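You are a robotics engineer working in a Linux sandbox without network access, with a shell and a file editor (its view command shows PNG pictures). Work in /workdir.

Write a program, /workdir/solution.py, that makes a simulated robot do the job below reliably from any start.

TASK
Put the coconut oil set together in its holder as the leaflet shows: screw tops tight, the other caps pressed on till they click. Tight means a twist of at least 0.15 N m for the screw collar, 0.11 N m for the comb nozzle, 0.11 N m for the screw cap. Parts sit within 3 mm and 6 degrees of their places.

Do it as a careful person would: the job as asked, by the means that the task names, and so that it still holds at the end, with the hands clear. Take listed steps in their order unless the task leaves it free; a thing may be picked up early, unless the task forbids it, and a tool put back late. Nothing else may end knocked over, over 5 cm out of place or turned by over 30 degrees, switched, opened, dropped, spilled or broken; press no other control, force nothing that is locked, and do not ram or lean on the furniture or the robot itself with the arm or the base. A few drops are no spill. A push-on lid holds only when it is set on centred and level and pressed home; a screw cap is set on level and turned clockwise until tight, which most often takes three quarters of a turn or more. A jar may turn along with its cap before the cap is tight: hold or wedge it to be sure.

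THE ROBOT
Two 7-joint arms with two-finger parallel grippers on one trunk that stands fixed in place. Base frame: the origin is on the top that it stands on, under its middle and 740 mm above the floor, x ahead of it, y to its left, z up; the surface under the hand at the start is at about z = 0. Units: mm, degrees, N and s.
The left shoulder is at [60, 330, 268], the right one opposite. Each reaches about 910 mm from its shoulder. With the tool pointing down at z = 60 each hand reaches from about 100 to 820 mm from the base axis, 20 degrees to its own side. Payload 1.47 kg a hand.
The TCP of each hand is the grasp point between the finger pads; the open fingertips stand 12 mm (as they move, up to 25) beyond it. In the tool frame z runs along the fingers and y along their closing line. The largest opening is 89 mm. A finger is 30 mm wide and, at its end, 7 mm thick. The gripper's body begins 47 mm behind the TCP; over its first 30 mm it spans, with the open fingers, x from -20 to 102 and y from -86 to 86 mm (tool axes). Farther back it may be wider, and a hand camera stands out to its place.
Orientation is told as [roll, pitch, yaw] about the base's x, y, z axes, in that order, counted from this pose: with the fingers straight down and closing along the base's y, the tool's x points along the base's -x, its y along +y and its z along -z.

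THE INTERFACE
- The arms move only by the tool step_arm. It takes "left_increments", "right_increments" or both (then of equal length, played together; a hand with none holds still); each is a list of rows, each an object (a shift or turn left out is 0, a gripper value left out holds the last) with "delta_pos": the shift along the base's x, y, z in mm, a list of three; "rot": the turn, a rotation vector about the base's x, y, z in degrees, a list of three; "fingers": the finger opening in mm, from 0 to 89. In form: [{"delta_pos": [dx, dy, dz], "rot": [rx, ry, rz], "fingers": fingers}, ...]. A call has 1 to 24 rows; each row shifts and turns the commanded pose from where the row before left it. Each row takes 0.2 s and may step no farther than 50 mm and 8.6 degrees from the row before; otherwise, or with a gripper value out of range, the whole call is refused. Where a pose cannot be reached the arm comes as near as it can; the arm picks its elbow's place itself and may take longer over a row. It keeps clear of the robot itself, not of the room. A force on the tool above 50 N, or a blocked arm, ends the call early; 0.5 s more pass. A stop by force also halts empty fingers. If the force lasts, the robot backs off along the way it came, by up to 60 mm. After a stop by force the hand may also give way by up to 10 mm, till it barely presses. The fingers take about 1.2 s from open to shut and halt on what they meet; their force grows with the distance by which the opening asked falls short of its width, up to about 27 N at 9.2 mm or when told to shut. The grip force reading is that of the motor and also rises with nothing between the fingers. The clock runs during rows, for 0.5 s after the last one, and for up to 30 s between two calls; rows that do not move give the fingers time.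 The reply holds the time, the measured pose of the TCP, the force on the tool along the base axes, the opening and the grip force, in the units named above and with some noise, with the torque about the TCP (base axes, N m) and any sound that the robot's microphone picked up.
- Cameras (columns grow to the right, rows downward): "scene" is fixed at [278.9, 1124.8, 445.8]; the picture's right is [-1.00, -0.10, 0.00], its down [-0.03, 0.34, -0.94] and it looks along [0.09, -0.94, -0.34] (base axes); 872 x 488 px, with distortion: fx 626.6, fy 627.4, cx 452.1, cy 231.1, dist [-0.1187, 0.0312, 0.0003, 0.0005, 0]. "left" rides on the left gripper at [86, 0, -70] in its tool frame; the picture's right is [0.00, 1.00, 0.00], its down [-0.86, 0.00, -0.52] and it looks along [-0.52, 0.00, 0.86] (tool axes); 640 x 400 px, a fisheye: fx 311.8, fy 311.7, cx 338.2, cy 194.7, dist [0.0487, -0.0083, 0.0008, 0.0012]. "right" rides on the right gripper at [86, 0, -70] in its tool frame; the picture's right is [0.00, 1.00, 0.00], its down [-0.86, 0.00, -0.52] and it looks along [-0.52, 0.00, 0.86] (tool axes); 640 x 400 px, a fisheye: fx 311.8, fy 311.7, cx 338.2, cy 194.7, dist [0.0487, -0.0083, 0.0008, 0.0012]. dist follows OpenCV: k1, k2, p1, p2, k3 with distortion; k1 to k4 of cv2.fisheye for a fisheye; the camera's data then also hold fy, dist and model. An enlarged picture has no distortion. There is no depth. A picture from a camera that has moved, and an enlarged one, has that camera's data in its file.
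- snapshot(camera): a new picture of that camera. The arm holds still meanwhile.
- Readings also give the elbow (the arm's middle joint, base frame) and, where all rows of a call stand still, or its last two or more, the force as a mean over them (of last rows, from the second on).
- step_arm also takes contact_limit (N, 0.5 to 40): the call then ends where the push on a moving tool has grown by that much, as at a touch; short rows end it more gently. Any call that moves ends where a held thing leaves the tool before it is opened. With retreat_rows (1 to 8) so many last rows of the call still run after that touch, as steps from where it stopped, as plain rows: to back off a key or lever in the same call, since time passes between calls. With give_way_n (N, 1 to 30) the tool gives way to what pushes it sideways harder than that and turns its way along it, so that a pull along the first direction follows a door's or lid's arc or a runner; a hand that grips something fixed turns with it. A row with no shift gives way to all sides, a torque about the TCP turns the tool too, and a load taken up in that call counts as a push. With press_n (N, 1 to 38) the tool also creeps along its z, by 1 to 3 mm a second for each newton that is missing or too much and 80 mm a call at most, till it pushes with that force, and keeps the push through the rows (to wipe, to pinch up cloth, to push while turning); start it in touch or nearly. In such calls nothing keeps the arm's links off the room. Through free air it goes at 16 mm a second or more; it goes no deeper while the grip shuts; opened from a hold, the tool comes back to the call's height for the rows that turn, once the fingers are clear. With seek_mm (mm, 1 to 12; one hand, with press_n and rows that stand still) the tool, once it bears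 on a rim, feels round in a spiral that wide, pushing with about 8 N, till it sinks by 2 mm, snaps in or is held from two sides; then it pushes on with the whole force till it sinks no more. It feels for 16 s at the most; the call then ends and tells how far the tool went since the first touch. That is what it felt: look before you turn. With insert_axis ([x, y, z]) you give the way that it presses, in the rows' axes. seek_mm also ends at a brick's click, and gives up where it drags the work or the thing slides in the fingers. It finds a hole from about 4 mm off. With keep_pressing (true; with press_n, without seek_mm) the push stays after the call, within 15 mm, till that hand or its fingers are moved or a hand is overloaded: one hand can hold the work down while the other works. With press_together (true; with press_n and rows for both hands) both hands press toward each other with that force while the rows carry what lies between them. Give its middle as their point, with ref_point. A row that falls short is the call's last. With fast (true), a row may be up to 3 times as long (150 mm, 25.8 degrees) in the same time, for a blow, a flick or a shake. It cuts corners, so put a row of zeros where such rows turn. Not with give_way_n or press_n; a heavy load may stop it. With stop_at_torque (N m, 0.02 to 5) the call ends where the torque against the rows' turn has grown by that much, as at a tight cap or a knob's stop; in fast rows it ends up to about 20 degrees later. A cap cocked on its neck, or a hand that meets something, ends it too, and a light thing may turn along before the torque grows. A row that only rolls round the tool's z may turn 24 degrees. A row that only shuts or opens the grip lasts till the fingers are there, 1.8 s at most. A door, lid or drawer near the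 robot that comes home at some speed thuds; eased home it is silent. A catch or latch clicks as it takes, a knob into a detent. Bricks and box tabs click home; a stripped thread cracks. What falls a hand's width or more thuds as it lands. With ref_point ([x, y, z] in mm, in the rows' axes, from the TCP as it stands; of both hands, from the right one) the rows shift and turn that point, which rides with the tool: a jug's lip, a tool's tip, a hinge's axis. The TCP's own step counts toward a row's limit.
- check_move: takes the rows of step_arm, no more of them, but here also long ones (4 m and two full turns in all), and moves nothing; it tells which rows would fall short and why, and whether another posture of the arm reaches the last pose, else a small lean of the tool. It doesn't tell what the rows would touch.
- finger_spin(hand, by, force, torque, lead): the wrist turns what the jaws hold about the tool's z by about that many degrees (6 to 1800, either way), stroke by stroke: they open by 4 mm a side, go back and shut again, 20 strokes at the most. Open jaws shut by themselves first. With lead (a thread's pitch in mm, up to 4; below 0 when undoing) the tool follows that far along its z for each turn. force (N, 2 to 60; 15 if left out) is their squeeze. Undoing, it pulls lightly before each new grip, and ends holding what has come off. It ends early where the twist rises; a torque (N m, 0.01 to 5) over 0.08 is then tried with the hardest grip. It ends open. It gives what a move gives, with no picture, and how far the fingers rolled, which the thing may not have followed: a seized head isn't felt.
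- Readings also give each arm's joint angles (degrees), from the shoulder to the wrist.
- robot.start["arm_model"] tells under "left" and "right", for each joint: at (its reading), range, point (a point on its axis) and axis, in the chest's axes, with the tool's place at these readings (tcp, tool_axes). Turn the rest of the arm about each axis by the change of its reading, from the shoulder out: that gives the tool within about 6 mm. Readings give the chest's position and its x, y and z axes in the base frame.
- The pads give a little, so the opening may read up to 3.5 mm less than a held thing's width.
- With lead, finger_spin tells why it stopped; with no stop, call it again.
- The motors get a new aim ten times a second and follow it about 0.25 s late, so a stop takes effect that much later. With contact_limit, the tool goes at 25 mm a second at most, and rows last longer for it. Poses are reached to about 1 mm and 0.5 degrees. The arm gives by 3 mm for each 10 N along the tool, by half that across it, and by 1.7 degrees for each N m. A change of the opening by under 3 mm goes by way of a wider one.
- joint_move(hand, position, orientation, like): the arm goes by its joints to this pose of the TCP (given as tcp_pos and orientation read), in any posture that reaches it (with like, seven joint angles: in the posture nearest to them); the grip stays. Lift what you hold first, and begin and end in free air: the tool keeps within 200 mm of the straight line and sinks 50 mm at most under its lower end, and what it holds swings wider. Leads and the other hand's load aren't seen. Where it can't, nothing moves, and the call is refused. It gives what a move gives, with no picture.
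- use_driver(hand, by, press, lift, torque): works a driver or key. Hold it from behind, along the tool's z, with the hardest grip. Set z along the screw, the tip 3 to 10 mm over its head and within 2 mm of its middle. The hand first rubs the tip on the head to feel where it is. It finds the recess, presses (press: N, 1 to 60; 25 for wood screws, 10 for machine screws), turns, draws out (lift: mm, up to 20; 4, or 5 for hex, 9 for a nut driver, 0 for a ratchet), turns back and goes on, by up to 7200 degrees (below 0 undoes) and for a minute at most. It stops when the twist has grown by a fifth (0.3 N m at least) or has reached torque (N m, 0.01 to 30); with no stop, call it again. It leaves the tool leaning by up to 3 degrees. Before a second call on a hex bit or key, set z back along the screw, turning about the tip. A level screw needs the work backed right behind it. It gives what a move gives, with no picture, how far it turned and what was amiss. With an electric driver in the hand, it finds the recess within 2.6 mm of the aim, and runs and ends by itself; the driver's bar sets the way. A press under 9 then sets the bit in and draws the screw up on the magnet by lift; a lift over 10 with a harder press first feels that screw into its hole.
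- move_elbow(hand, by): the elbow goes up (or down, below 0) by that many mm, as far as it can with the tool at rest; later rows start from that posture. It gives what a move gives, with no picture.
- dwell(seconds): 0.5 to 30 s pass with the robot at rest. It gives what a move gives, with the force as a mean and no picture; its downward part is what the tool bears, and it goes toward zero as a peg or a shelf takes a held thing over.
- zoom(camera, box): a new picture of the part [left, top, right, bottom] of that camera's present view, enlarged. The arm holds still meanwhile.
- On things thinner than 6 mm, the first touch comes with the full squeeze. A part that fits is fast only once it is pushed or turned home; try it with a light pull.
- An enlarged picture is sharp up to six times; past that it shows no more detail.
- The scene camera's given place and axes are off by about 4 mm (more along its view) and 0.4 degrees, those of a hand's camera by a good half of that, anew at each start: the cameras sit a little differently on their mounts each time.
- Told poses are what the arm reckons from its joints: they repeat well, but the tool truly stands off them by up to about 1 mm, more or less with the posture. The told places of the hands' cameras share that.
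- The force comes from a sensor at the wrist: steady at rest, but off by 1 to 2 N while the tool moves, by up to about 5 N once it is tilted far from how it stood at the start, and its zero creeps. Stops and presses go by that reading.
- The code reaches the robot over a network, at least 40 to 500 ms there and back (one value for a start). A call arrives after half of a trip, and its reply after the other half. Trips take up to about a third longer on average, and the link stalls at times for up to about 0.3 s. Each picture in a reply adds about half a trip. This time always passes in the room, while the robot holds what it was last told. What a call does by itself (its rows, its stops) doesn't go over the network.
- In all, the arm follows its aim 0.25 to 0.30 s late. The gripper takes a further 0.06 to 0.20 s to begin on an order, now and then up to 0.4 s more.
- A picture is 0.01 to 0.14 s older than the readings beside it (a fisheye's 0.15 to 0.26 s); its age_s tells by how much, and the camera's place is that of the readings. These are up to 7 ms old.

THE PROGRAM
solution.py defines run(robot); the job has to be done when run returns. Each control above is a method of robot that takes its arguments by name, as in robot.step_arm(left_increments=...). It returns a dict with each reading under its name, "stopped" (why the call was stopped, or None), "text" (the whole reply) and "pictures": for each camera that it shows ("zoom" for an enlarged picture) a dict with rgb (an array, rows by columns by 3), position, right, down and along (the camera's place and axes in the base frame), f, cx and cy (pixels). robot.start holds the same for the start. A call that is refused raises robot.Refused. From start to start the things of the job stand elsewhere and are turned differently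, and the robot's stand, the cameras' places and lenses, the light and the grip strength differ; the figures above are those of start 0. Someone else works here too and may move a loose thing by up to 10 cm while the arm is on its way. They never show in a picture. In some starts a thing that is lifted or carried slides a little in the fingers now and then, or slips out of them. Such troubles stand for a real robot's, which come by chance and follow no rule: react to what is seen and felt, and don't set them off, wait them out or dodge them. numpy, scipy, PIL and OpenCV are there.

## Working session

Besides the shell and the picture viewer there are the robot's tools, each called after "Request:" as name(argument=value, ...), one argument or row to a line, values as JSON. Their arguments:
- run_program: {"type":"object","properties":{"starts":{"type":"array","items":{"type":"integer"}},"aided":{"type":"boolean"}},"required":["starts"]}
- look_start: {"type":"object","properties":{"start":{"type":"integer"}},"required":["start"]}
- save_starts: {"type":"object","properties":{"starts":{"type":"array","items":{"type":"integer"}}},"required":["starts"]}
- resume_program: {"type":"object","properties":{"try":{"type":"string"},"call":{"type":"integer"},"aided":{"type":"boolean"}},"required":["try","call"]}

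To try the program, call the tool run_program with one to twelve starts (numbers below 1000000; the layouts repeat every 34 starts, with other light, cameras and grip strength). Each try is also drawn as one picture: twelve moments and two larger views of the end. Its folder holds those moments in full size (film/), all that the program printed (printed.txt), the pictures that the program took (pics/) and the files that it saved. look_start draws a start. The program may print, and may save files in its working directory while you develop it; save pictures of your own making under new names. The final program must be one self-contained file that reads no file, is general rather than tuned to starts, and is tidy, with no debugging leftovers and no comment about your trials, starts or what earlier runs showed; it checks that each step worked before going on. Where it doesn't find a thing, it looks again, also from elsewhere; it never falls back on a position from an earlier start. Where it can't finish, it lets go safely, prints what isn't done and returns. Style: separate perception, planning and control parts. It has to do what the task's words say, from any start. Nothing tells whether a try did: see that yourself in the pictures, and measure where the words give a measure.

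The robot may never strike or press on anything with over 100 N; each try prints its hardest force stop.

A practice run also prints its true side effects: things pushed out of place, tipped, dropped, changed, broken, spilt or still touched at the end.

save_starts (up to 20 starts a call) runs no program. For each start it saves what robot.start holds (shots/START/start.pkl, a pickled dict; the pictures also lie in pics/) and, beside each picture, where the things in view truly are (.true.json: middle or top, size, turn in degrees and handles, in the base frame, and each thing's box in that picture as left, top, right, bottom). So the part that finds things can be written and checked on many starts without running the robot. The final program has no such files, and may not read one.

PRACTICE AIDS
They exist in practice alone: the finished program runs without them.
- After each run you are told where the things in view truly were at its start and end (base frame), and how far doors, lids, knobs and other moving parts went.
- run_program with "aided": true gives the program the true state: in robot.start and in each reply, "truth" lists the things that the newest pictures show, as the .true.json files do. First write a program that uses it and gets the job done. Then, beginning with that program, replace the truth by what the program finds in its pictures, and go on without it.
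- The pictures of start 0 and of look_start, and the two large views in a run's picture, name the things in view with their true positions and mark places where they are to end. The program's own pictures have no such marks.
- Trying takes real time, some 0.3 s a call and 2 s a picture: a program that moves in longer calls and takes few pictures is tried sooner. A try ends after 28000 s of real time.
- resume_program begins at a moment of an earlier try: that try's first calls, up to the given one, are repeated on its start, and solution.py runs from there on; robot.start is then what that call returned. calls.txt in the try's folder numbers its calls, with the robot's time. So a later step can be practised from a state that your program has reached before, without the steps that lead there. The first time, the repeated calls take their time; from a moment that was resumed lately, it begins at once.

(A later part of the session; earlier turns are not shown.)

```bash
cd /workdir && cat src/40_survey.py src/42_closeups.py
```

```text
# ======================================================================================
# Perception: finding things on the table by their colours
# ======================================================================================

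CELL = 4.0
WIDEST_ANGLE = 56.0


def large_parts(mask, least):
    labels = ndimage.label(mask)[0]
    return (np.bincount(labels.ravel()) > least)[labels] & (labels > 0)


class Table:
    """The rectangle of the table top, with a grid of cells on it."""

    def __init__(self, views):
        plane = np.stack(np.meshgrid(np.arange(-800, 1400, 8.0), np.arange(-1300, 1300, 8.0), [0], indexing="ij"), -1)[:, :, 0]
        seen = plane[large_parts(sum(view.sample(view.bare_table(), plane) for view in views) > 0, 500)]
        if len(seen) < 2000:
            raise Trouble("the table is not in sight")
        angles = np.arange(-45, 45, 0.5)
        yaw = min(angles, key=lambda a: np.prod(np.ptp(np.percentile(seen[::3] @ turn(UP * a), [0.3, 99.7], 0), axis=0)[:2]))
        low, high = np.percentile(seen @ turn(UP * yaw), [0.05, 99.95], 0)
        self.pose, self.half = Pose.upright(turn(UP * yaw) @ (low + high) / 2, yaw), (high - low)[:2] / 2
        along = [np.arange(-half, half, CELL) for half in self.half]
        self.cells = self.pose @ np.stack(np.meshgrid(*along, [0], indexing="ij"), -1)[:, :, 0]

    def walls(self):
        """Nothing is known to be free beyond the edges that lie ahead of the robot."""
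        edges = [(sign * self.pose.R[:, k], self.half[k]) for k in (0, 1) for sign in (-1, 1)]
        return [Wall(normal, normal @ self.pose.p + half - 20) for normal, half in edges if normal[0] > 0.5]

    def margin(self, points):
        """How far inside the table's edges the points lie."""
        return (self.half - np.abs((self.pose.inverse() @ points)[..., :2])).min(-1)

    def cell(self, point):
        """The index of the cell under a point."""
        index = ((self.pose.inverse() @ point)[:2] + self.half) / CELL
        return tuple(np.clip(index, 0, np.array(self.cells.shape[:2]) - 1).astype(int))

    def shadow(self, eye, outlines, z, stride=1):
        """Which cells, raised to the height z, are hidden from the eye by solids with these outlines."""
        mask = np.zeros(self.cells[::stride, ::stride].shape[:2], np.uint8)
        for points in outlines:
            points = points[points[:, 2] < eye[2] - 10]
            if len(points) > 2 and points[:, 2].max() > z:
                cast = eye + (points - eye) * ((eye[2] - z) / (eye[2] - np.maximum(points[:, 2:], z)))
                index = ((self.pose.inverse() @ cast)[:, :2] + self.half) / (CELL * stride)
                cv2.fillConvexPoly(mask, cv2.convexHull(np.round(index[:, ::-1]).astype(np.int32)), 1)
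        return mask > 0


def sharpness(picture, points):
    """Pixels to the millimetre at these points; 0 where they are not in the picture."""
    sight = points - picture.pose.p
    distance = np.linalg.norm(sight, axis=-1)
    ahead = sight @ picture.pose.R[:, 2] > distance * np.cos(np.radians(WIDEST_ANGLE))
    return picture.focus[0] / distance * (ahead & picture.inside(picture.project(points), 3))


class View:
    """A wide picture with its colours taken relative to the table's, and the outlines of the robot at that time."""

    def __init__(self, picture, tint, robot=(), trust=1.0):
        self.picture, self.robot, self.trust = picture, robot, trust
        self.tints = (tints(picture.rgb) - tint).astype(np.float16)
        self.layers = {}

    def sample(self, image, points):
        return cv2.remap(image, self.picture.project(points).astype(np.float32), None, cv2.INTER_LINEAR)

    def bare_table(self):
        """The large areas of the table's colour."""
        smooth = cv2.blur(self.tints.astype(np.float32), (3, 3))
        mask = cv2.morphologyEx((likeness(smooth, "table") > 0.5).astype(np.uint8), cv2.MORPH_OPEN, np.ones((5, 5)))
        return large_parts(mask, 0.015 * mask.size).astype(np.uint8)

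    def layer(self, table, z):
        """The tints seen at the table's cells raised to the height z, and how much each of them counts."""
        if z not in self.layers:
            eye, points = self.picture.pose.p, table.cells + UP * z
            behind = eye + (points - eye) * eye[2] / (eye[2] - z)
            weight = self.trust * sharpness(self.picture, points) ** 2 * np.where(table.margin(behind) > 10, 1, 0.1)
            weight[ndimage.binary_dilation(table.shadow(eye, self.robot, z), iterations=3)] = 0
            self.layers[z] = np.dstack([self.sample(self.tints.astype(np.float32), points), weight]).astype(np.float16)
        layer = self.layers[z].astype(np.float32)
        return layer[..., :3], layer[..., 3]


def disc(radius):
    return lambda x, y: np.hypot(x, y) - radius


def slab(x_half, y_from, y_to):
    return lambda x, y: np.maximum(np.abs(x) - x_half, np.maximum(y_from - y, y - y_to))


class Template(NamedTuple):
    """A thing's colour, and its cross sections as (height, distance from the section's rim)."""

    colour: str
    sections: tuple
    yaws: range = range(1)


TEMPLATES = {
    "leaflet": Template("pale", ((8, slab(210, -96, -40)), (60, slab(210, -67, -30)), (130, slab(210, -27, 4))), range(0, 360, 5)),
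    "holder": Template("pale", ((8, slab(125, -40, 40)), (28, slab(125, -40, 40))), range(0, 180, 6)),
    "block": Template("wood", ((28, slab(50, -20, 20)), (60, slab(50, -20, 20))), range(0, 180, 12)),
    "brown": Template("brown", ((8, disc(21)), (28, disc(21)))),
    "white": Template("pale", ((8, disc(18)), (28, disc(18)), (60, disc(18)))),
    "blue": Template("blue", ((8, disc(14)),)),
    "nozzle": Template("green", ((8, disc(12)),)),
    "hood": Template("orange", ((8, disc(12)), (28, disc(12)))),
    "collar": Template("gold", ((8, disc(12)),)),
    "tip": Template("red", ((8, disc(6)),)),
    "button": Template("dark", ((8, disc(8)),)),
    "roller": Template("pale", ((8, disc(7)),)),
    "cap": Template("pale", ((28, disc(10)),)),
    "pump": Template("pale", ((8, disc(7)),)),
}


def kernel(section, yaw):
    """Weights that average over a section, less half the average over a ring round it."""
    x, y = np.meshgrid(*[np.arange(-62, 63) * CELL] * 2, indexing="ij")
    c, s = level(yaw)[:2]
    distance = section(c * x + s * y, c * y - s * x)
    inside, ring = distance <= -1, (distance > 5) & (distance < 15)
    cut = 62 - int(np.maximum(np.abs(x), np.abs(y))[ring].max() / CELL)
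    return (inside / inside.sum() - 0.5 * ring / ring.sum())[cut:125 - cut, cut:125 - cut].astype(np.float32)


class Survey:
    """What some wide views together tell of the things on the table."""

    def __init__(self, table, views=()):
        self.table, self.views = table, list(views)

    def weights(self, z, known):
        """For each view the tints at the height z, and their weights where no known thing is in the way."""
        for view in self.views:
            seen, weight = view.layer(self.table, z)
            hidden = ndimage.binary_dilation(self.table.shadow(view.picture.pose.p, known, z), iterations=1)
            yield seen, weight * ~hidden

    def evidence(self, z, colour, known):
        """Positive where the views agree on the colour at the height z, negative where they see the table."""
        votes, total = 0.0, 0.02
        for seen, weight in self.weights(z, known):
            match, bare = likeness(seen, colour), likeness(seen, "table")
            votes, total = votes + weight * (match - bare), total + weight * (match + bare + 0.3)
        return votes / total

    def candidates(self, name, known, most=4):
        """The likeliest poses of a thing with their scores, best first."""
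        template = TEMPLATES[name]
        layers = [(self.evidence(z, template.colour, known), section) for z, section in template.sections]
        best, best_yaw = np.full(layers[0][0].shape, -np.inf, np.float32), np.zeros(layers[0][0].shape)
        for yaw in template.yaws:
            score = sum(cv2.filter2D(layer, -1, kernel(section, yaw), borderType=cv2.BORDER_CONSTANT)
                        for layer, section in layers) / len(layers)
            best_yaw[score > best] = yaw
            best = np.maximum(best, score)
        best[self.table.margin(self.table.cells) < 20] = -1
        peaks = np.argwhere(best == ndimage.maximum_filter(best, 9))
        peaks = sorted(map(tuple, peaks), key=lambda peak: -best[peak])[:most]
        return [(float(best[peak]), Pose.upright(self.table.cells[peak], self.table.pose.yaw + best_yaw[peak])) for peak in peaks]


# ======================================================================================
# Perception: telling and measuring things in enlarged pictures
# ======================================================================================

LEAST_SUPPORT = 0.42
TRACKED = 0.33
SURE = 0.55
LEAST_COLOUR = 0.2
YAW_PERIODS = {"holder": 360, "block": 180, "brown": 90, "white": 90, "blue": 90, "blue with roller": 90}
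RESTING_TILTS = {"pump": (82,), "nozzle": (100, 96), "roller": (90, 131), **dict.fromkeys(POCKETS, (90,))}
LEANING_TILTS = (35, 62, 115)


def is_upright(pose):
    return pose.tilt < 20


def is_inverted(pose):
    return pose.tilt > 160


def is_lying(pose):
    return not (is_upright(pose) or is_inverted(pose))


def resting_tilts(name):
    """The tilts, other than upright, at which a part comes to rest on level ground."""
    return RESTING_TILTS.get(name, (90, 180))


def attitudes(name, tilts):
    """A spread of attitudes with these tilts; the nozzle's comb points to one side."""
    return [turn(UP * yaw) @ turn([0, tilt, 0]) @ turn(UP * roll)
            for tilt in tilts for yaw in range(0, 360 if tilt < 180 else 1, 30)
            for roll in ((-104, 104) if name == "nozzle" else (0,))]


def resting(name, spot, attitude):
    """The pose of a part that rests in this attitude with its middle over a spot of the ground."""
    pose = Pose(spot - attitude @ SHAPES[name].middle, attitude)
    return pose.shifted(UP * (spot[2] - lowest(name, pose)))


def lowest(name, pose):
    return (pose @ SHAPES[name].corners)[:, 2].min()


def likeliest(fits):
    return max(fits, key=lambda fit: fit.support * min(fit.count / 120, 1))


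def overlaps(name, pose, things):
    """Whether a part in this pose would lie within one of the things, each a (shape, pose)."""
    skin = pose @ SHAPES[name].skin[::7]
    return any(piece.solid(place, 0).distance(skin).min() < -3 for shape, place in things for piece in shape.pieces)


class CloseUp:
    """An enlarged picture from a hand's camera; shifts are reckoned in the level axes of that hand."""

    def __init__(self, picture, tint, tool, opening):
        self.picture, self.tint, self.tool = picture, tint, tool
        self.hand = hand_covers(tool, opening)
        self.axes = turn(UP * heading(np.cross(tool.R[:, 1], -UP)))

    def in_view(self, covers):
        """The hand, and those of the covers that may be in the picture."""
        spans = [self.picture.project(pose @ shape.corners[::3]) for shape, pose in covers]
        size = self.picture.width, self.picture.height
        return self.hand + [cover for cover, span in zip(covers, spans) if (span.max(0) > -30).all() and (span.min(0) - 30 < size).all()]

    def fitter(self, name, covers, axes=None):
        return Fitter(SHAPES[name], [(self.picture, self.in_view(covers))], self.axes if axes is None else axes)

    def tints_at(self, points):
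        pixels = self.picture.project(points).astype(np.float32)[None]
        patch = cv2.remap(cv2.blur(self.picture.rgb, (3, 3)), pixels, None, cv2.INTER_LINEAR, borderMode=cv2.BORDER_REPLICATE)
        return log_tints(patch[0]) - self.tint

    def colour_share(self, name, pose, covers):
        """How much of a thing's inside, as seen, has its colour."""
        rim = SHAPES[name].outline(pose, self.picture, self.in_view(covers), 120)[0]
        if not len(rim):
            return 0.0
        core = np.outer(np.clip(rim[:, 2], 3, SHAPES[name].height - 3), UP)
        return float(likeness(self.tints_at(pose @ (0.6 * rim + 0.4 * core)), TEMPLATES[name].colour).mean())

    def bears_out(self, name, fit, covers):
        """The bottles are told by their size, and the mirror-like cap has no colour; the rest need theirs."""
        return (fit.support > (LEAST_SUPPORT if name in PARTS else SURE) and fit.count > 60
                and (name in (*POCKETS, "cap") or self.colour_share(name, fit.pose, covers) > LEAST_COLOUR))

    def comb_turned(self, pose):
        """The nozzle's pose, turned about its axis to where its teeth are seen: against the ground, or as stripes."""
        picture, eye = self.picture, self.picture.pose.p
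        stem = Shape(SHAPES["nozzle"].pieces[:3])
        teeth = np.array([(x, 0, z) for x in np.linspace(6.5, 22, 9) for z in np.linspace(26, 55, 16)])
        stripes = np.array([cv2.dilate(edges, np.ones((5, 5))) for edges in picture.directed_edges])

        def evidence(turned):
            points = turned @ teeth
            pixels = picture.project(points)
            along, upward = (picture.project(points + axis) - pixels for axis in (turned.R[:, 0], turned.R[:, 2]))
            area = np.abs(along[:, 0] * upward[:, 1] - along[:, 1] * upward[:, 0]) / np.square(along).sum(1).max() + 0.1
            seen = picture.inside(pixels) & ~np.any([shape.hides(place, points, eye, 0.3) for shape, place in self.hand + [(stem, pose)]], 0)
            column, row = np.round(pixels * seen[:, None]).astype(int).T
            striped = stripes[np.round(heading(along) / 22.5 + 4).astype(int) % 8, row, column]
            free = ~stem.hides(pose, eye + 1.5 * (points - eye), eye, 0.5)
            cue = likeness(self.tints_at(points), "green") * np.where(free, 0.6 + 0.4 * striped, striped) - 0.3
            return (seen * np.sqrt(area) * cue * np.linalg.norm(along, axis=1) * np.where(teeth[:, 0] < 21, 1, -1)).sum()

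        return max((pose @ Pose.upright((0, 0, 0), yaw) for yaw in range(0, 360, 4)), key=evidence)

    def right_way_round(self, name, pose, covers):
        """A cap's outline is much the same end for end; its opening, a dark hole, tells which end is in view."""
        if name not in CAP_MOUTHS:
            return pose
        eye, radius = self.picture.pose.p, CAP_MOUTHS[name]
        ends = pose, pose @ Pose(UP * SHAPES[name].height, turn([180, 0, 0]))
        opened, closed = sorted(ends, key=lambda end: end.R[:, 2] @ (eye - end.p))
        fitter = Fitter(Shape([lathe((radius, 0), (radius, 0.05))]), [(self.picture, self.in_view(covers))], opened.R)
        rim = fitter.refine(opened, (0.7, 0.7, 0, 0, 0, 0), 0.7)
        if opened.R[:, 2] @ unit(opened.p - eye) < 0.17 or rim.count < 200:
            return pose
        inside, outside = (np.median(self.tints_at(rim.pose @ circle(r, 0))[:, 2]) for r in (0.6 * radius, radius + 1.1))
        return opened if rim.support > LEAST_SUPPORT and outside - inside > 0.5 else closed

    def track(self, name, pose, covers, reach, turn_by=0.0):
        """The fit of a thing that stands or lies within `reach` mm and `turn_by` degrees of this pose."""
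        turn_by = turn_by if name in YAW_PERIODS or is_lying(pose) else 0.0
        step = max(0.6, reach / 9, np.ptp(SHAPES[name].corners) / 150)
        fitter, span = self.fitter(name, covers), (reach, reach, 0, 0, 0, turn_by)
        fit = fitter.find(pose, span, step)
        if name == "nozzle" and fit.support > LEAST_SUPPORT / 2:
            fit = fitter.refine(self.comb_turned(fit.pose), span, step)
        return fit

    def in_hand(self, name, pose):
        """The fit of a held part that has not tilted in the fingers; it is taken to have slid only if that fits far better."""
        fitter, square = self.fitter(name, []), name in POCKETS
        kept = fitter.find(pose, (3, 1, 0, 0, 0, 0), 0.6, (3, 1, 0, 0, 0, square))
        sunk = fitter.find(pose, (4, 0, 4.2, 0, 0, 0), 0.6, (4, 1, 4, 0, 0, square))
        return sunk if sunk.support > kept.support + (0.0 if square else 0.1) else kept

    def slid(self, name, pose):
        """The fit of a held part that may have slid or tilted between the fingers."""
        return self.fitter(name, []).find(pose, (8, 0, 10, 0, 20, 0), 1.0, (6, 1, 8, 1, 15, name in POCKETS))

    def seated(self, name, seat, covers):
        """The fit of a part that stands on its seat or somewhat higher."""
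        return self.fitter(name, covers).find(seat, (1.2, 1.2, 8, 0, 0, 0), 0.6, (1, 1, 8, 0, 0, name in POCKETS))

    def _fallen(self, name, spot, covers, tilts, free=False):
        """The best fits of a part that lies near a spot at one of these tilts, or at any tilt near them if `free`."""
        fitter, reach = self.fitter(name, covers), 14 + SHAPES[name].height / 3
        roughs = [fitter.search(resting(name, spot, attitude), np.array([reach, reach, 0, 0, 0, 12]), reach / 11, 1)[0]
                  for attitude in attitudes(name, tilts)]
        fits = []
        for rough in sorted(roughs, key=lambda fit: fit.support * np.sqrt(fit.count))[-6:]:
            fit = fitter.refine(rough.pose, (5, 5, 0, 0, 0, 20), 3)
            if free:
                pose = fitter.refine(fit.pose, (5, 5, 5, 20, 20, 20), 3).pose
                fit = self.track(name, resting(name, np.r_[(pose @ SHAPES[name].middle)[:2], spot[2]], pose.R), covers, 8, 6)
            fits.append(fit)
        return fits

    def _standing(self, name, guess, covers):
        """The best fits of a thing that stands near the guess, turned in all the ways that can be told apart."""
        if name in PARTS:
            return [self.track(name, Pose.upright(guess.p, yaw), covers, 14, 15) for yaw in range(0, YAW_PERIODS.get(name, 1), 30)]
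        return [self.track(name, guess @ Pose.upright((0, 0, 0), yaw), covers, 16, 8) for yaw in range(0, YAW_PERIODS[name], 180)]

    def _anyhow(self, name, guess, covers):
        """The best fit of a part that has come to rest near the guess, on level ground or leaning on something."""
        def possible(fits):
            return likeliest([Fit(guess)] + [fit for fit in fits if not overlaps(name, fit.pose, covers)])

        fit = possible(self._standing(name, guess, covers) + self._fallen(name, guess.p, covers, resting_tilts(name)))
        fit = possible([fit, self.track(name, fit.pose, covers, 14, 8)])
        if fit.support > SURE + 0.15:
            return fit
        leaning = possible(self._fallen(name, guess.p, covers, resting_tilts(name)[:1] + LEANING_TILTS, free=True))
        return leaning if leaning.support > max(fit.support + 0.08, SURE - 0.05) else fit

    def identify(self, name, guess, covers, state):
        """The pose of the thing if it is "seated" at the guess, or "standing" or perhaps "fallen" near it; else None."""
        if state == "seated":
            fit = self.seated(name, guess, covers)
        elif state == "fallen":
            fit = self._anyhow(name, guess, covers)
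        else:
            fit = likeliest(self._standing(name, guess, covers))
            fit = likeliest([fit, self.track(name, fit.pose, covers, 14, 8)])
        return self.right_way_round(name, fit.pose, covers) if self.bears_out(name, fit, covers) else None
```

```bash
cd /workdir && cat src/52_world.py src/56_views.py src/62_eye.py src/64_crew.py src/66_scout.py
```

```text
class World:
    """Where the things are, as far as they have been found."""

    def __init__(self, table):
        self.table = table
        self.places, self.lost = {}, {}

    def covers(self, skip=()):
        return [(SHAPES[name], pose) for name, pose in self.places.items() if name not in skip]

    def solids(self, skip=()):
        """All that an arm has to keep clear of, besides the robot."""
        return self.table.walls() + [piece.solid(pose, 6.0 if name == "leaflet" else 1.0) for name, pose in self.places.items()
                                     if name not in skip for piece in SHAPES[name].pieces]

    def blanket(self):
        """A layer over the table in which a thing may stand that has not been seen there."""
        return Wall(-UP, -100.0 if "leaflet" in self.places else -280.0)

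    def seat(self, name):
        """The pose of a part that is home."""
        part = PARTS[name]
        return self.places[part.onto] @ Pose((POCKETS.get(name, (0,))[0], 0, part.seat))

    def is_over_its_seat(self, name):
        if not {name, PARTS[name].onto} <= self.places.keys():
            return False
        offset = self.places[name].p - self.seat(name).p
        return np.hypot(*offset[:2]) < 5 and -4 < offset[2] < 16 and self.places[name].tilt < 20

    def in_line_with(self, point):
        """The parts whose feet lie straight above or below a point."""
        return [name for name, pose in self.places.items() if name in PARTS and np.linalg.norm((pose.p - point)[:2]) < 8]

    def top(self, names):
        return max((self.places[name] @ SHAPES[name].corners)[:, 2].max() for name in names)

    def borne_by(self, name):
        """The parts that stand in or on a thing, and those that stand on them."""
        borne = [other for other, part in PARTS.items() if part.onto == name and self.is_over_its_seat(other)]
        return borne + [further for other in borne for further in self.borne_by(other)]

    def move(self, name, pose):
        """Notes a thing's new place; what it bears goes with it."""
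        change = pose @ self.places.setdefault(name, self.lost.pop(name, pose)).inverse()
        self.places.update({other: change @ self.places[other] for other in self.borne_by(name)})
        self.places[name] = pose

    def lose(self, name, last=None):
        """Notes that a thing is no longer where it last was."""
        self.lost[name] = self.places.pop(name, last)


COARSE = 6
SHARP_ENOUGH = 0.55


class Viewpoint(NamedTuple):
    hand: str
    q: np.ndarray
    tool: Pose


def list_viewpoints(planner):
    """Postures from which a hand's camera looks down on the table or across it."""
    viewpoints = []
    for hand, chain in planner.chains.items():
        body = planner.body(hand, HALF_OPEN, travelling=True)
        tools = [Pose.tool((chain.shoulder + reach * level(a)) * [1, 1, 0] + UP * z, a + roll, lean)
                 for a in range(-150, 151, 25) for reach in (270, 410, 550) for roll in (0, -90, 90)
                 for z, lean in ((330, 25), (250, -5))]
        viewpoints += [Viewpoint(hand, q[0], tools[i]) for score, gap, i, q in body.follow([[tool] for tool in tools])
                       if gap > 30 and score > 15 and q[0, 0] < INWARD_LIMIT + 10]
    return viewpoints


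def best_viewpoint(viewpoints, table, wanted, camera_at, outlines_at):
    """The index of the viewpoint that shows the most of what is wanted (a map of the table), or None."""
    cells = table.cells[::COARSE, ::COARSE] + UP * 8

    def gains(viewpoint):
        return wanted * np.clip(sharpness(camera_at(viewpoint), cells) / (1.2 * SHARP_ENOUGH), 0, 1) ** 4

    def value(i):
        hidden = table.shadow(camera_at(viewpoints[i]).pose.p, outlines_at(viewpoints[i]), 8, COARSE)
        return gains(viewpoints[i])[~ndimage.binary_dilation(hidden)].sum()

    best, best_value = None, 0.5
    bounds = [gains(viewpoint).sum() for viewpoint in viewpoints]
    for i in np.argsort(bounds)[::-1][:80]:
        if bounds[i] < 1.15 * best_value:
            break
        best_value, best = max((best_value, best), (value(i), i), key=lambda pair: pair[0])
    return best


class Eye:
    """A hand's camera; its true place on the hand is found from the sight of the fingers."""

    def __init__(self, link, arm):
        self.link, self.arm = link, arm
        self.lens = Picture(link.state["pictures"][arm.name])
        self.mount = arm.pose.inverse() @ self.lens.pose
        self.tint = table_tint(self.lens.rgb)
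        self.calibrated = False

    def camera(self, tool=None):
        return self.lens.moved((tool or self.arm.pose) @ self.mount)

    def glance(self):
        data = self.link.call("snapshot", camera=self.arm.name)["pictures"][self.arm.name]
        return Picture(data, self.arm.pose @ self.mount)

    def look(self, points, margin=0.0):
        """A close-up of these points and of so many mm round them."""
        points = np.vstack([points + margin * side for side in (*np.eye(3), *-np.eye(3))])
        data = self.link.call("zoom", camera=self.arm.name, box=self.camera().box_round(points))["pictures"]["zoom"]
        return CloseUp(Picture(data, self.arm.pose @ self.mount), self.tint, self.arm.pose, self.arm.opening)

    def calibrate(self):
        """Needs empty fingers, half open and at rest."""
        view = self.look(self.arm.pose @ cuboid((-12, 20), (-44, 44), (-5, 30)).rings.reshape(-1, 3))
        (fingers, tool), knuckles = view.hand
        fitter = Fitter(fingers, [(view.picture, [knuckles])], tool.R)
        fit = fitter.find(tool, (6, 6, 6, 0, 0, 0), 0.8, (4, 4, 4, 0.15, 0.15, 0.15))
        if fit.support > LEAST_SUPPORT:
            self.mount, self.calibrated = fit.pose.inverse() @ tool @ self.mount, True


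class Load(NamedTuple):
    """A part in a hand; `grip` is its pose in the tool frame, which is only roughly known once it is not `firm`."""

    hand: str
    name: str
    grip: Pose
    firm: bool = True


class Crew:
    """Both arms, moved so that they keep clear of each other and of the things."""

    def __init__(self, robot):
        self.link = Link(robot)
        self.arms = {hand: Arm(self.link, hand) for hand in HANDS}
        self.eyes = {hand: Eye(self.link, arm) for hand, arm in self.arms.items()}
        self.stand = stand_solids([arm.chain.shoulder for arm in self.arms.values()])
        pictures = {camera: Picture(data) for camera, data in robot.start["pictures"].items()}
        self.scene_tint = table_tint(pictures["scene"].rgb)
        self.first_views = [self.view(camera, picture) for camera, picture in pictures.items()]
        self.world = World(Table(self.first_views))
        self.planner = Planner(self.world, {hand: arm.chain for hand, arm in self.arms.items()})
        self.load = None

    def outlines(self, camera, q=None):
        """What of the robot may hide the table from a camera, with that camera's arm at q or where it is."""
        solids, outlines = list(self.stand), []
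        for hand, arm in self.arms.items():
            if hand == camera:
                posture = arm.q if q is None else q
                solids += arm.chain.link_solids(posture)
                outlines += outlines_of(hand_covers(arm.pose if q is None else arm.chain.pose(q), arm.opening))
            else:
                solids += arm.chain.solids(arm.q, arm.opening)
        return outlines + [solid.outline() for solid in solids]

    def view(self, camera, picture=None):
        """A wide view from one of the cameras."""
        if camera in HANDS:
            return View(picture or self.eyes[camera].glance(), self.eyes[camera].tint, self.outlines(camera))
        picture = picture or Picture(self.link.call("snapshot", camera=camera)["pictures"][camera])
        return View(picture, self.scene_tint, self.outlines(camera), trust=0.3)

    def wake(self):
        """Raises both hands above all that may stand on the table, and half shuts them."""
        for arm in self.arms.values():
            rows = arm.rows_to(arm.pose.shifted(UP * max(340 - arm.pose.p[2], 0)))
            arm.play(rows + [{"fingers": HALF_OPEN}, {}, {}])

    def solids(self, hand):
        """An arm as it stands, with its load."""
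        arm = self.arms[hand]
        solids = arm.chain.solids(arm.q, arm.opening)
        if self.load and self.load.hand == hand:
            balls = load_balls(self.load.name, arm.pose @ self.load.grip)
            solids.append(Capsule(balls[0, :3], balls[-1, :3], balls[0, 3], SELF_GAP))
        return solids

    def check_load(self):
        """Notes it if the load has left the fingers, or has turned between them."""
        if self.load:
            arm, name = self.arms[self.load.hand], self.load.name
            if arm.opening < EMPTY:
                self.world.lose(name, arm.pose @ self.load.grip)
                self.load = None
                arm.fingers(HALF_OPEN)
            elif not grips(name, arm.opening):
                self.load = self.load._replace(firm=False)

    def doubt_load(self):
        """Calls for a new grip on the load, unless it is the pump, which cannot be stood on the table."""
        if self.load and self.load.name != "pump":
            self.load = self.load._replace(firm=False)

    def _route(self, hand, goal):
        arm, load = self.arms[hand], self.load if self.load and self.load.hand == hand else None
        body = self.planner.body(hand, arm.opening, load=load and load_balls(load.name, load.grip),
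                                 others=self.solids(other_hand(hand)), travelling=True)
        up = load.grip.R[:, 2] if load and is_upright(arm.pose @ load.grip) and is_upright(arm.chain.pose(goal) @ load.grip) else None
        return Router(body, arm.q, goal, up).route()

    def _reach(self, hand, goals):
        """Brings an arm to the first of these postures that it finds a way to; tells whether it did."""
        for goal in goals:
            if np.abs(goal - self.arms[hand].q).max() < 1:
                return True
            route = self.planner.room(hand, goal, self.solids(other_hand(hand))) > 0 and self._route(hand, goal)
            if route:
                with contextlib.suppress(Refusal):
                    for q in route:
                        self.arms[hand].joints(q)
                    return True
        return False

    def retire(self, hand):
        """Brings an arm to one of its resting postures."""
        other = other_hand(hand)
        return self._reach(hand, self.planner.rests_for(other, self.arms[other].q[None], self.arms[hand].q)[:3])

    def travel(self, hand, postures):
        """Brings an arm to the first of these postures, with the other arm out of the way of them all."""
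        postures, other = np.atleast_2d(postures), other_hand(hand)
        for stuck in (False, True):
            if stuck:
                self.retire(hand)
            way = np.vstack([postures, np.linspace(self.arms[hand].q, postures[0], 8)])
            if stuck or self.planner.room(hand, way, self.solids(other)) < 35:
                self._reach(other, self.planner.rests_for(hand, postures, self.arms[other].q, way)[:3])
            if self.planner.room(hand, postures, self.solids(other)) > 0 and self._reach(hand, postures[:1]):
                return
        raise Blocked(f"the {hand} arm finds no way")


LEAST_SCORE = 0.15
REACH = 800.0
HOLDER_TOP = [(x, y, 32) for x in range(-105, 106, 42) for y in (-22, 22)]


class Guess(NamedTuple):
    """Where a thing may be, and whether it would be "standing", "fallen" or "seated" there."""

    score: float
    pose: Pose
    state: str


def is_raised(spot):
    """Whether a spot lies in or on another thing rather than on the table."""
    return spot[2] > 5


class Scout:
    """Finds things: picks out candidates in wide views, and goes to where close-ups can bear them out."""

    def __init__(self, crew):
        self.crew, self.world = crew, crew.world
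        self.viewpoints = None

    def find_leaflet(self, views):
        """The leaflet is large enough to be told from wide views alone; it faces the robot."""
        guesses = [self.world.places["leaflet"]] if "leaflet" in self.world.places else [
            pose for score, pose in Survey(self.world.table, views).candidates("leaflet", [])
            if score > 0.3 and pose.R[:, 1] @ pose.p > 0]
        if guesses:
            fitter = Fitter(SHAPES["leaflet"], [(view.picture, []) for view in views])
            self.world.places["leaflet"] = fitter.find(guesses[0], (16, 16, 0, 0, 0, 5), 4, keep=2).pose
            for view in views:
                view.picture.forget_edges()

    def search(self, names, views=(), near=None, fallen=False, rounds=10):
        """Looks for these things, first round the point `near`, till all are found or the views run out."""
        crew, table = self.crew, self.world.table
        survey = Survey(table, list(views) + [crew.view("scene")])
        refuted = {name: [] for name in names}
        self.viewpoints = self.viewpoints or list_viewpoints(crew.planner)
        viewpoints, hands = list(self.viewpoints), [hand for hand in HANDS if crew.arms[hand].pose.p[2] > 100]
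        for done in range(rounds):
            for hand in hands:
                if not crew.eyes[hand].calibrated and abs(crew.arms[hand].opening - HALF_OPEN) < 3:
                    crew.eyes[hand].calibrate()
            survey.views += [crew.view(hand) for hand in hands]
            if "leaflet" not in self.world.places:
                self.find_leaflet(survey.views)
            doubtful = [spot for name in names if name not in self.world.places
                        for spot in self._examine(name, self._guesses(name, survey, fallen, done >= 3), refuted[name])]
            if all(name in self.world.places for name in names):
                break
            hands = self._go_and_see(viewpoints, self._wanted(survey, doubtful, near))
            if not hands:
                break

    def _guesses(self, name, survey, fallen, thorough):
        """Where a thing may be. The pump stands in the block; a fallen part may also be on its seat or on the holder."""
        places, fallen = self.world.places, fallen and name in PARTS
        guesses = [Guess(0.5, self.world.lost[name], "standing")] if name in self.world.lost.keys() - PARTS else []
        if name != "pump" or fallen:
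            candidates = survey.candidates(name, outlines_of(self.world.covers()))
            guesses += [Guess(score, pose, "fallen" if fallen else "standing") for score, pose in candidates if score > LEAST_SCORE]
        if name == "pump" and "block" in places:
            guesses += [Guess(0.25, places["block"] @ hole, "standing") for hole in BLOCK_HOLES]
        if fallen and PARTS[name].onto in places:
            guesses.append(Guess(0.1 + 0.2 * thorough, self.world.seat(name), "seated"))
        if fallen and thorough and "holder" in places:
            guesses += [Guess(0.1, places["holder"] @ Pose(spot), "fallen") for spot in HOLDER_TOP]
        return guesses

    def _examine(self, name, guesses, refuted):
        """Takes close-ups of the guesses; returns the scores and spots of those that call for a better view."""
        doubtful = []
        for score, guess, state in guesses:
            if sum(np.linalg.norm(guess.p - spot) < 20 for spot, _ in refuted) >= (3 if is_raised(guess.p) else 2):
                continue
            view = self._close_up(guess.p, guess @ SHAPES[name].corners, SHAPES[name].height / 2 * (state == "fallen"), refuted)
            pose = view and view.identify(name, guess, self.world.covers(), state)
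            if pose:
                self.world.move(name, pose)
                return []
            doubtful.append((score, guess.p))
        return doubtful

    def _close_up(self, spot, corners, margin, refuted):
        """A close-up from the hand that sees the spot best, unless it has been looked at from there before."""
        table, known = self.world.table, [] if is_raised(spot) else self.world.covers()
        probes = corners[::max(1, len(corners) // 40)]

        def quality(hand):
            camera = self.crew.eyes[hand].camera()
            eye = camera.pose.p
            behind_robot = ndimage.binary_dilation(table.shadow(eye, self.crew.outlines(hand), spot[2] + 8), iterations=3)
            behind_things = np.any([shape.hides(pose, probes, eye, 0) for shape, pose in known], 0)
            seen_before = any(np.linalg.norm(spot - at) < 20 and np.linalg.norm(eye - old) < 50 for at, old in refuted)
            if behind_robot[table.cell(spot)] or behind_things.mean() > 0.45 or seen_before:
                return 0.0
            return np.percentile(sharpness(camera, probes), 25)

        best, hand = max((quality(hand), hand) for hand in HANDS)
        if best < SHARP_ENOUGH:
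            return None
        view = self.crew.eyes[hand].look(corners, 22 + margin)
        refuted.append((spot, view.picture.pose.p))
        return view

    def _wanted(self, survey, doubtful, near):
        """A coarse map of where another view would help."""
        table, known = self.world.table, outlines_of(self.world.covers())
        cells = table.cells[::COARSE, ::COARSE]
        seen = sum(weight for _, weight in survey.weights(8, known))[::COARSE, ::COARSE]
        reach = np.min([np.linalg.norm((cells - arm.chain.shoulder)[..., :2], axis=2) for arm in self.crew.arms.values()], 0)
        wanted = np.exp(-seen / 0.2) * np.clip((REACH - reach) / 150, 0, 1) * np.clip(table.margin(cells) / 150, 0, 1)
        if near is not None:
            wanted *= 0.1 + 3 * np.exp(-(np.linalg.norm((cells - near)[..., :2], axis=2) / 150) ** 2)
        for score, spot in doubtful:
            round_it = np.linalg.norm((cells - spot)[..., :2], axis=2) < (90 if is_raised(spot) else 1.1 * COARSE * CELL)
            wanted += 100 * score * round_it / max(round_it.sum(), 1)
        return wanted

    def _go_and_see(self, viewpoints, wanted):
        """Moves a hand to the best of the viewpoints left; returns a list of the hands that have moved."""
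        crew, known = self.crew, outlines_of(self.world.covers())
        for _ in range(4):
            index = best_viewpoint(viewpoints, self.world.table, wanted, lambda v: crew.eyes[v.hand].camera(v.tool),
                                   lambda v: crew.outlines(v.hand, v.q) + known)
            if index is None:
                break
            viewpoint = viewpoints.pop(index)
            if crew.load and crew.load.hand == viewpoint.hand:
                continue
            try:
                crew.travel(viewpoint.hand, viewpoint.q)
                return [viewpoint.hand]
            except Trouble as trouble:
                print(trouble)
        return []
```

```bash
cd /workdir && cat src/70_skills.py src/80_job.py
```

```text
PITCH = 3.0
PRESS_FORCES = (8.0, 11.5, 15.0)
PECKS = np.array([0.45 * np.sqrt(k) * level(137.5 * k) * (1.3, 1, 0) for k in range(16)])


class Skills:
    """The steps that bring a part from where it is to its seat; each raises Trouble if it does not work."""

    def __init__(self, crew):
        self.crew, self.world, self.planner = crew, crew.world, crew.planner

    def take(self, name, move):
        """Picks a part up."""
        self.crew.arms[move.hand].fingers(move.opening)
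        try:
            with self._hovering(move) as arm:
                self._grip(arm, name, move)
        except Blocked:
            if name in self.world.places and not is_upright(self.world.places[name]):
                self.world.lose(name)
            raise
        if not self.crew.load:
            raise Trouble("it slipped out of the fingers")

    def set_down(self, spots):
        """Puts the load on the table, at the first of these spots that will do."""
        hand, name, grip, _ = self.crew.load
        move = first_good(self.planner.set_down(hand, name, grip, spot) for spot in spots)
        if not move:
            raise Trouble("there is no way to set it down")
        with self._hovering(move) as arm:
            self._lower(arm, move.goal, 12, 4)
            self._release(arm)
        pose = self.world.places[name]
        pose = Pose.upright(pose.p, pose.yaw) if is_upright(pose) else pose
        self.world.places[name] = pose.shifted(-UP * lowest(name, pose))

    def fit(self, move):
        """Brings the load to its seat and makes it fast."""
        with self._hovering(move) as arm:
            self._take_aim(arm)
            self._bring_home(arm, move)

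    def fasten_again(self, name, move):
        """Takes hold of a part that is on its seat but not known to be fast, and makes it so."""
        self.crew.arms[move.hand].fingers(move.opening)
        with self._hovering(move) as arm:
            self._grip(arm, name, move)
            self._bring_home(arm, move)

    @contextlib.contextmanager
    def _hovering(self, move):
        """Brings a hand to a move's hover and afterwards, whatever happens, back up."""
        arm = self.crew.arms[move.hand]
        try:
            self.crew.travel(move.hand, move.postures)
            try:
                arm.line(move.hover, contact_limit=10)
                yield arm
            finally:
                self._withdraw(arm, move)
        except Blocked:
            self.planner.failures.append(move)
            self.crew.doubt_load()
            raise

    def _withdraw(self, arm, move):
        for _ in range(2):
            out = self._back_out(arm, move)
            if not arm.play(arm.rows_to(out, out.shifted(move.high.p - move.hover.p), step=25))["stopped"]:
                break
        self.crew.check_load()

    @staticmethod
    def _back_out(arm, move):
        """The pose at the hover's height that the tool gets to by the way that it came."""
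        way = move.hover.p - move.goal.p
        return arm.aim.shifted(way * max(move.hover.p[2] - arm.aim.p[2], 0) / way[2])

    def _look_at(self, arm, things, covers, margin):
        """A close-up of what can be seen of these (name, pose)."""
        eye = self.crew.eyes[arm.name]
        seen = [pose @ SHAPES[name].outline(pose, eye.camera(), covers, 60)[0] for name, pose in things]
        return eye.look(np.vstack(seen + [things[0][1] @ SHAPES[things[0][0]].corners[-1:]]), margin)

    def _grip(self, arm, name, move):
        """From the hover: goes down to a part and shuts the fingers on it."""
        aimed = self._aim_at(arm, name, move)
        arm.line(aimed.hover, aimed.goal, step=15, contact_limit=8)
        arm.fingers(0)
        if not (grips(name, arm.opening) if is_upright(self.world.places[name]) else arm.opening > EMPTY):
            arm.fingers(move.opening)
            self.world.lose(name)
            raise Blocked("the fingers did not get it")
        self.crew.load = Load(arm.name, name, centred(name, arm.pose.inverse() @ self.world.places.pop(name)))

    def _aim_at(self, arm, name, move):
        """Finds a part anew from the hover, and returns the move with the changes that this calls for."""
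        old, covers = self.world.places[name], self.world.covers([name])
        reach = 18 if is_lying(old) else 8
        view = self._look_at(arm, [(name, old)], covers, reach + 4)
        fit = view.track(name, old, covers, reach, reach)
        if fit.support < TRACKED:
            self.world.lose(name)
            raise Trouble("it is not where it was")
        self.world.places[name] = view.right_way_round(name, fit.pose, covers)
        if self.world.places[name] is not fit.pose:
            raise Trouble("it is the other way round")
        middle = old @ (0, 0, PARTS[name].waist)
        shift, turned = fit.pose @ (0, 0, PARTS[name].waist) - middle, wrap(bearing(fit.pose) - bearing(old))
        if name == "nozzle" and is_upright(old):
            if abs(wrap(fit.pose.yaw - move.goal.yaw, 180)) > 31:
                raise Trouble("its comb is in the way of the fingers")
            turned = 0.0
        hover, goal = (pose.turned(UP * turned, middle).shifted(shift) for pose in (move.hover, move.goal))
        move = move._replace(hover=hover, goal=goal)
        if (np.linalg.norm(shift) > 4 or abs(turned) > 6) and not self.planner.can_follow(name, move):
            raise Trouble("it stands otherwise than it seemed from afar")
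        return move

    def _release(self, arm):
        _, name, grip, _ = self.crew.load
        arm.bear(arm.pose, 0)
        self.world.places[name], self.crew.load = arm.pose @ grip, None
        arm.fingers(max(PARTS[name].width, arm.opening) + SPARE_OPENING - 2)

    def _take_aim(self, arm):
        """Measures the load and what it goes onto in one picture."""
        world, (hand, name, grip, _) = self.world, self.crew.load
        onto, held, seat = PARTS[name].onto, arm.pose @ grip, world.seat(name)
        mouth_at = world.top([onto])
        ring = Cylinder(Pose(seat.p * [1, 1, 0]), PARTS[name].width / 2 + 9, mouth_at - 15, mouth_at + 3).outline()
        view = self.crew.eyes[hand].look(np.vstack([held @ SHAPES[name].corners, ring]), 4)
        fit = view.in_hand(name, held)
        if fit.support < (TRACKED if np.linalg.norm(fit.pose.p - held.p) < 1.5 else SURE):
            self.crew.load = Load(hand, name, arm.pose.inverse() @ view.slid(name, held).pose)
            self.crew.doubt_load()
            raise Trouble("it has slid in the fingers")
        self.crew.load = Load(hand, name, arm.pose.inverse() @ fit.pose)
        guide, skip = ("blue with roller", [onto, "roller"]) if name == "cap" else (onto, [onto])
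        target = view.track(guide, world.places[onto], world.covers(skip) + [(SHAPES[name], fit.pose)], 5, 2)
        if target.support < TRACKED:
            world.lose("holder")
            raise Blocked("its place is not where it was")
        world.move(onto, target.pose)

    @staticmethod
    def _lower(arm, goal, slow_from, limit):
        """Goes down to a little past the goal, or till the tool meets something; tells whether it did."""
        slow = Pose(np.r_[goal.p[:2], min(goal.p[2] + slow_from, arm.aim.p[2])], goal.R)
        rows = arm.rows_to(Pose(np.r_[goal.p[:2], arm.aim.p[2]], goal.R), slow, step=4)
        return bool(arm.play(rows + arm.rows_to(goal.shifted(-UP * 3), step=2, start=slow), contact_limit=limit)["stopped"])

    def _height(self, arm):
        """How far the load is over its seat."""
        _, name, grip, _ = self.crew.load
        return (arm.pose @ grip).p[2] - self.world.seat(name).p[2]

    def _bring_home(self, arm, move):
        """Lowers the load onto its seat, makes it fast, lets go of it and looks at it."""
        hand, name, grip, _ = self.crew.load
        part, clicks = PARTS[name], self.crew.link.clicks
        goal = self._insert(arm)
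        try:
            if part.how == "press":
                self._press(arm, goal, clicks)
            elif part.how == "screw":
                self._screw(arm)
        finally:
            self._release(arm)
        if part.how == "press" and self.crew.link.clicks == clicks:
            self._press_from_above(arm, name)
        arm.line(self._back_out(arm, move))
        self._inspect(arm, name)

    def _has_entered(self, arm):
        return self._height(arm) < PARTS[self.crew.load.name].travel

    def _insert(self, arm):
        """Lowers the load till it bears on its seat, not on a rim; returns the tool pose that has it home."""
        _, name, grip, _ = self.crew.load
        seat, yaw = self.world.seat(name), (arm.pose @ grip).yaw
        if name in POCKETS:
            yaw += wrap(seat.yaw - yaw, 90)
        goal = Pose.upright(seat.p, yaw) @ grip.inverse()
        entry = self.world.top(self.world.in_line_with(seat.p) + [PARTS[name].onto]) - seat.p[2] + 3
        if self._height(arm) > entry:
            arm.line(goal.shifted(UP * self._height(arm)), goal.shifted(UP * entry), step=10)
        goal = self._push_in(arm, goal) if name in POCKETS else self._peck_in(arm, goal)
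        if not self._has_entered(arm):
            raise Blocked("it came down on a rim")
        return goal

    def _push_in(self, arm, goal):
        """Pushes a bottle into its pocket; its rounded foot finds the way."""
        for _ in range(2):
            self._lower(arm, goal, 10, 5)
            if self._has_entered(arm):
                return goal
        arm.play([{}] * 3, press_n=10, seek_mm=3)
        return arm.pose

    def _peck_in(self, arm, aim):
        """Tries the aim and then spots round it, lifting the load off whatever it meets."""
        name = self.crew.load.name
        for offset in PECKS @ turn(UP * arm.pose.yaw).T:
            goal = aim.shifted(offset)
            if name == "collar":
                self._centre_pump(arm, goal)
            self._lower(arm, goal, PARTS[name].travel + 8, 3)
            if self._has_entered(arm):
                break
            arm.line(arm.aim.shifted(UP * 3))
        return goal

    @staticmethod
    def _centre_pump(arm, goal):
        """Swirls the collar round the loose pump, just over its flange, which nudges the pump to the middle."""
        middle = goal.shifted(UP * 16)
        swirl = [middle.shifted(radius * level(36 * k)) for k, radius in enumerate(np.linspace(5.6, 4.2, 20))]
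        arm.line(middle, *swirl, middle, contact_limit=8)

    def _press(self, arm, goal, clicks):
        """Presses the load home by the grip, as hard as that bears."""
        for force in PRESS_FORCES:
            if self.crew.link.clicks == clicks:
                arm.bear(goal, force)

    def _press_from_above(self, arm, name):
        """Presses on a part's top with the shut fingers till it clicks."""
        clicks, top = self.crew.link.clicks, self.world.seat(name) @ (0, 0, SHAPES[name].height)
        goal = Pose(top - arm.aim.R[:, 2] * fingertip(0), arm.aim.R)
        above = goal.shifted(UP * 14)
        arm.line(arm.aim.shifted(UP * (above.p[2] - arm.aim.p[2])), above)
        arm.fingers(0)
        self._lower(arm, goal, 10, 4)
        for force in (12, 18, 25):
            if self.crew.link.clicks == clicks:
                arm.bear(goal, force)
        arm.line(above)
        arm.fingers(PARTS[name].width + SPARE_OPENING)

    def _screw(self, arm):
        """Turns the load clockwise, stroke by stroke, till it is tight."""
        name, idle = self.crew.load.name, arm.twist
        for _ in range(10):
            stroke, early = self._room_to_turn(arm, 60), self._height(arm) > 3.5
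            arm.bear(Pose.tool(self.world.seat(name).p, arm.aim.yaw), 4 if early else 1)
            if arm.roll(stroke, 24 if early else 14, PITCH, stop_at_torque=0.08)["stopped"]:
                if self._tighten(arm, idle + 1.5 * PARTS[name].twist) > idle + 1.25 * PARTS[name].twist:
                    return
        raise Trouble("it does not get tight")

    def _room_to_turn(self, arm, wanted):
        """How far the wrist can turn the load clockwise; takes a new grip further back if that is less than wanted."""
        hand, name, grip, _ = self.crew.load
        ahead, back = self.planner.roll_range(hand, name, arm.q, self.crew.solids(other_hand(hand)))
        if ahead >= wanted:
            return ahead
        if name == "nozzle":
            back = clear_of_comb((arm.pose @ grip).yaw - arm.pose.yaw, back)
        if ahead + back < 18:
            raise Trouble("the wrist has no room to turn it")
        if back > 0:
            arm.bear(arm.pose, 0)
            held = Pose.upright(np.r_[self.world.seat(name).p[:2], (arm.pose @ grip).p[2]], (arm.pose @ grip).yaw)
            arm.fingers(regrip_opening(name))
            arm.play(arm.rows_to(Pose.tool(np.r_[held.p[:2], arm.aim.p[2]], arm.aim.yaw)))
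            arm.roll(-back)
            arm.fingers(0)
            self.crew.load = Load(hand, name, arm.pose.inverse() @ held)
        return ahead + back

    def _tighten(self, arm, enough):
        """Turns on in small steps till the twist is enough or no longer grows; returns the greatest twist."""
        steps, twists = min(self._room_to_turn(arm, 36) / 3, 20), [arm.twist]
        while twists[-1] < enough and len(twists) <= steps:
            arm.roll(3)
            twists.append(arm.twist)
        arm.roll(-2)
        return max(twists)

    def _inspect(self, arm, name):
        """Makes sure by sight that a part is home."""
        seat = Pose.upright(self.world.seat(name).p, self.world.places[name].yaw)
        covers = self.world.covers([name])
        view = self._look_at(arm, [(name, seat)], covers, 10)
        fit = view.seated(name, seat, covers)
        if fit.support < 0.7 * TRACKED:
            self.world.lose(name)
            raise Trouble("it is not to be seen on its seat")
        self.world.places[name] = fit.pose
        if fit.pose.p[2] > seat.p[2] + 3:
            raise Trouble("it stands too high")
        self.world.places[name] = seat


# ======================================================================================
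# The job
# ======================================================================================

ATTEMPTS = 24
THINGS = ("holder", "block", "pump", "brown", "white", "blue", "nozzle", "hood", "collar", "tip", "button", "roller", "cap")


class Job:
    """Fits the parts one after the other, in the leaflet's order."""

    def __init__(self, robot):
        self.crew = Crew(robot)
        self.world, self.planner = self.crew.world, self.crew.planner
        self.scout, self.skills = Scout(self.crew), Skills(self.crew)

    def look_round(self):
        self.scout.find_leaflet(self.crew.first_views)
        self.crew.wake()
        self.scout.search(THINGS, self.crew.first_views)

    def put_on(self, name):
        """Gets one part home."""
        self.planner.failures.clear()
        for _ in range(ATTEMPTS):
            try:
                if self._advance(name):
                    return
            except Trouble as trouble:
                print(f"{PARTS[name].title}: {trouble}")
                self.crew.check_load()
        raise DeadEnd(f"the {PARTS[name].title} does not get home")

    def _advance(self, name):
        """Takes a part one leg further; tells whether it is home."""
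        crew, planner = self.crew, self.planner
        self._find("holder")
        if not crew.load:
            self._find(name)
            if self.world.is_over_its_seat(name):
                self.skills.fasten_again(name, self._needed(name, planner.regrip(name)))
                return True
            leg = self._needed(name, planner.leg(name) or planner.snatch(name) or planner.clearing(name))
            self.skills.take(leg.name, leg.pick)
            if leg.spot is not None:
                self.skills.set_down([leg.spot, *planner.free_spots(leg.pick.goal.p, leg.pick.hand)[:5]])
                return False
        move = crew.load.firm and crew.load.name == name and planner.fit(crew.load.hand, name, crew.load.grip)
        if move:
            self.skills.fit(move)
        else:
            self._unload()
        return bool(move)

    def _needed(self, name, plan):
        """Without a plan for a part, the next attempt starts afresh with a new look at it."""
        if not plan:
            self.planner.failures.clear()
            self.world.lose(name)
            raise Trouble("no arm can get at it")
        return plan

    def _find(self, name):
        """Looks for a thing whose place is not known: round where it was lost, and then everywhere."""
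        places, last = self.world.places, self.world.lost.get(name)
        for again in (False, True, True):
            if name not in places:
                if again and name == "pump":
                    places.pop("block", None)
                missing = ["block"] * (name == "pump" and "block" not in places) + [name]
                self.scout.search(missing, near=None if again else last and last.p, fallen=again or bool(last))
        if name not in places:
            raise DeadEnd(f"the {PARTS[name].title if name in PARTS else name} is not to be found")

    def _unload(self):
        hand, name, _, _ = self.crew.load
        self.skills.set_down(self.planner.free_spots(self.crew.arms[hand].pose.p, hand)[:6])

    def finish(self):
        """Puts down what is still held, and takes the hands away."""
        with contextlib.suppress(Trouble):
            if self.crew.load:
                self._unload()
        for hand in HANDS:
            with contextlib.suppress(Trouble):
                self.crew.retire(hand)


def run(robot):
    job, to_do = None, list(PARTS)
    try:
        job = Job(robot)
        job.look_round()
        while to_do:
            job.put_on(to_do[0])
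            to_do.pop(0)
    except (Trouble, DeadEnd) as trouble:
        print(f"Giving up: {trouble}")
    if job:
        job.finish()
    print("Not done: " + ", ".join(PARTS[name].title for name in to_do) if to_do else "The set is put together.")
```

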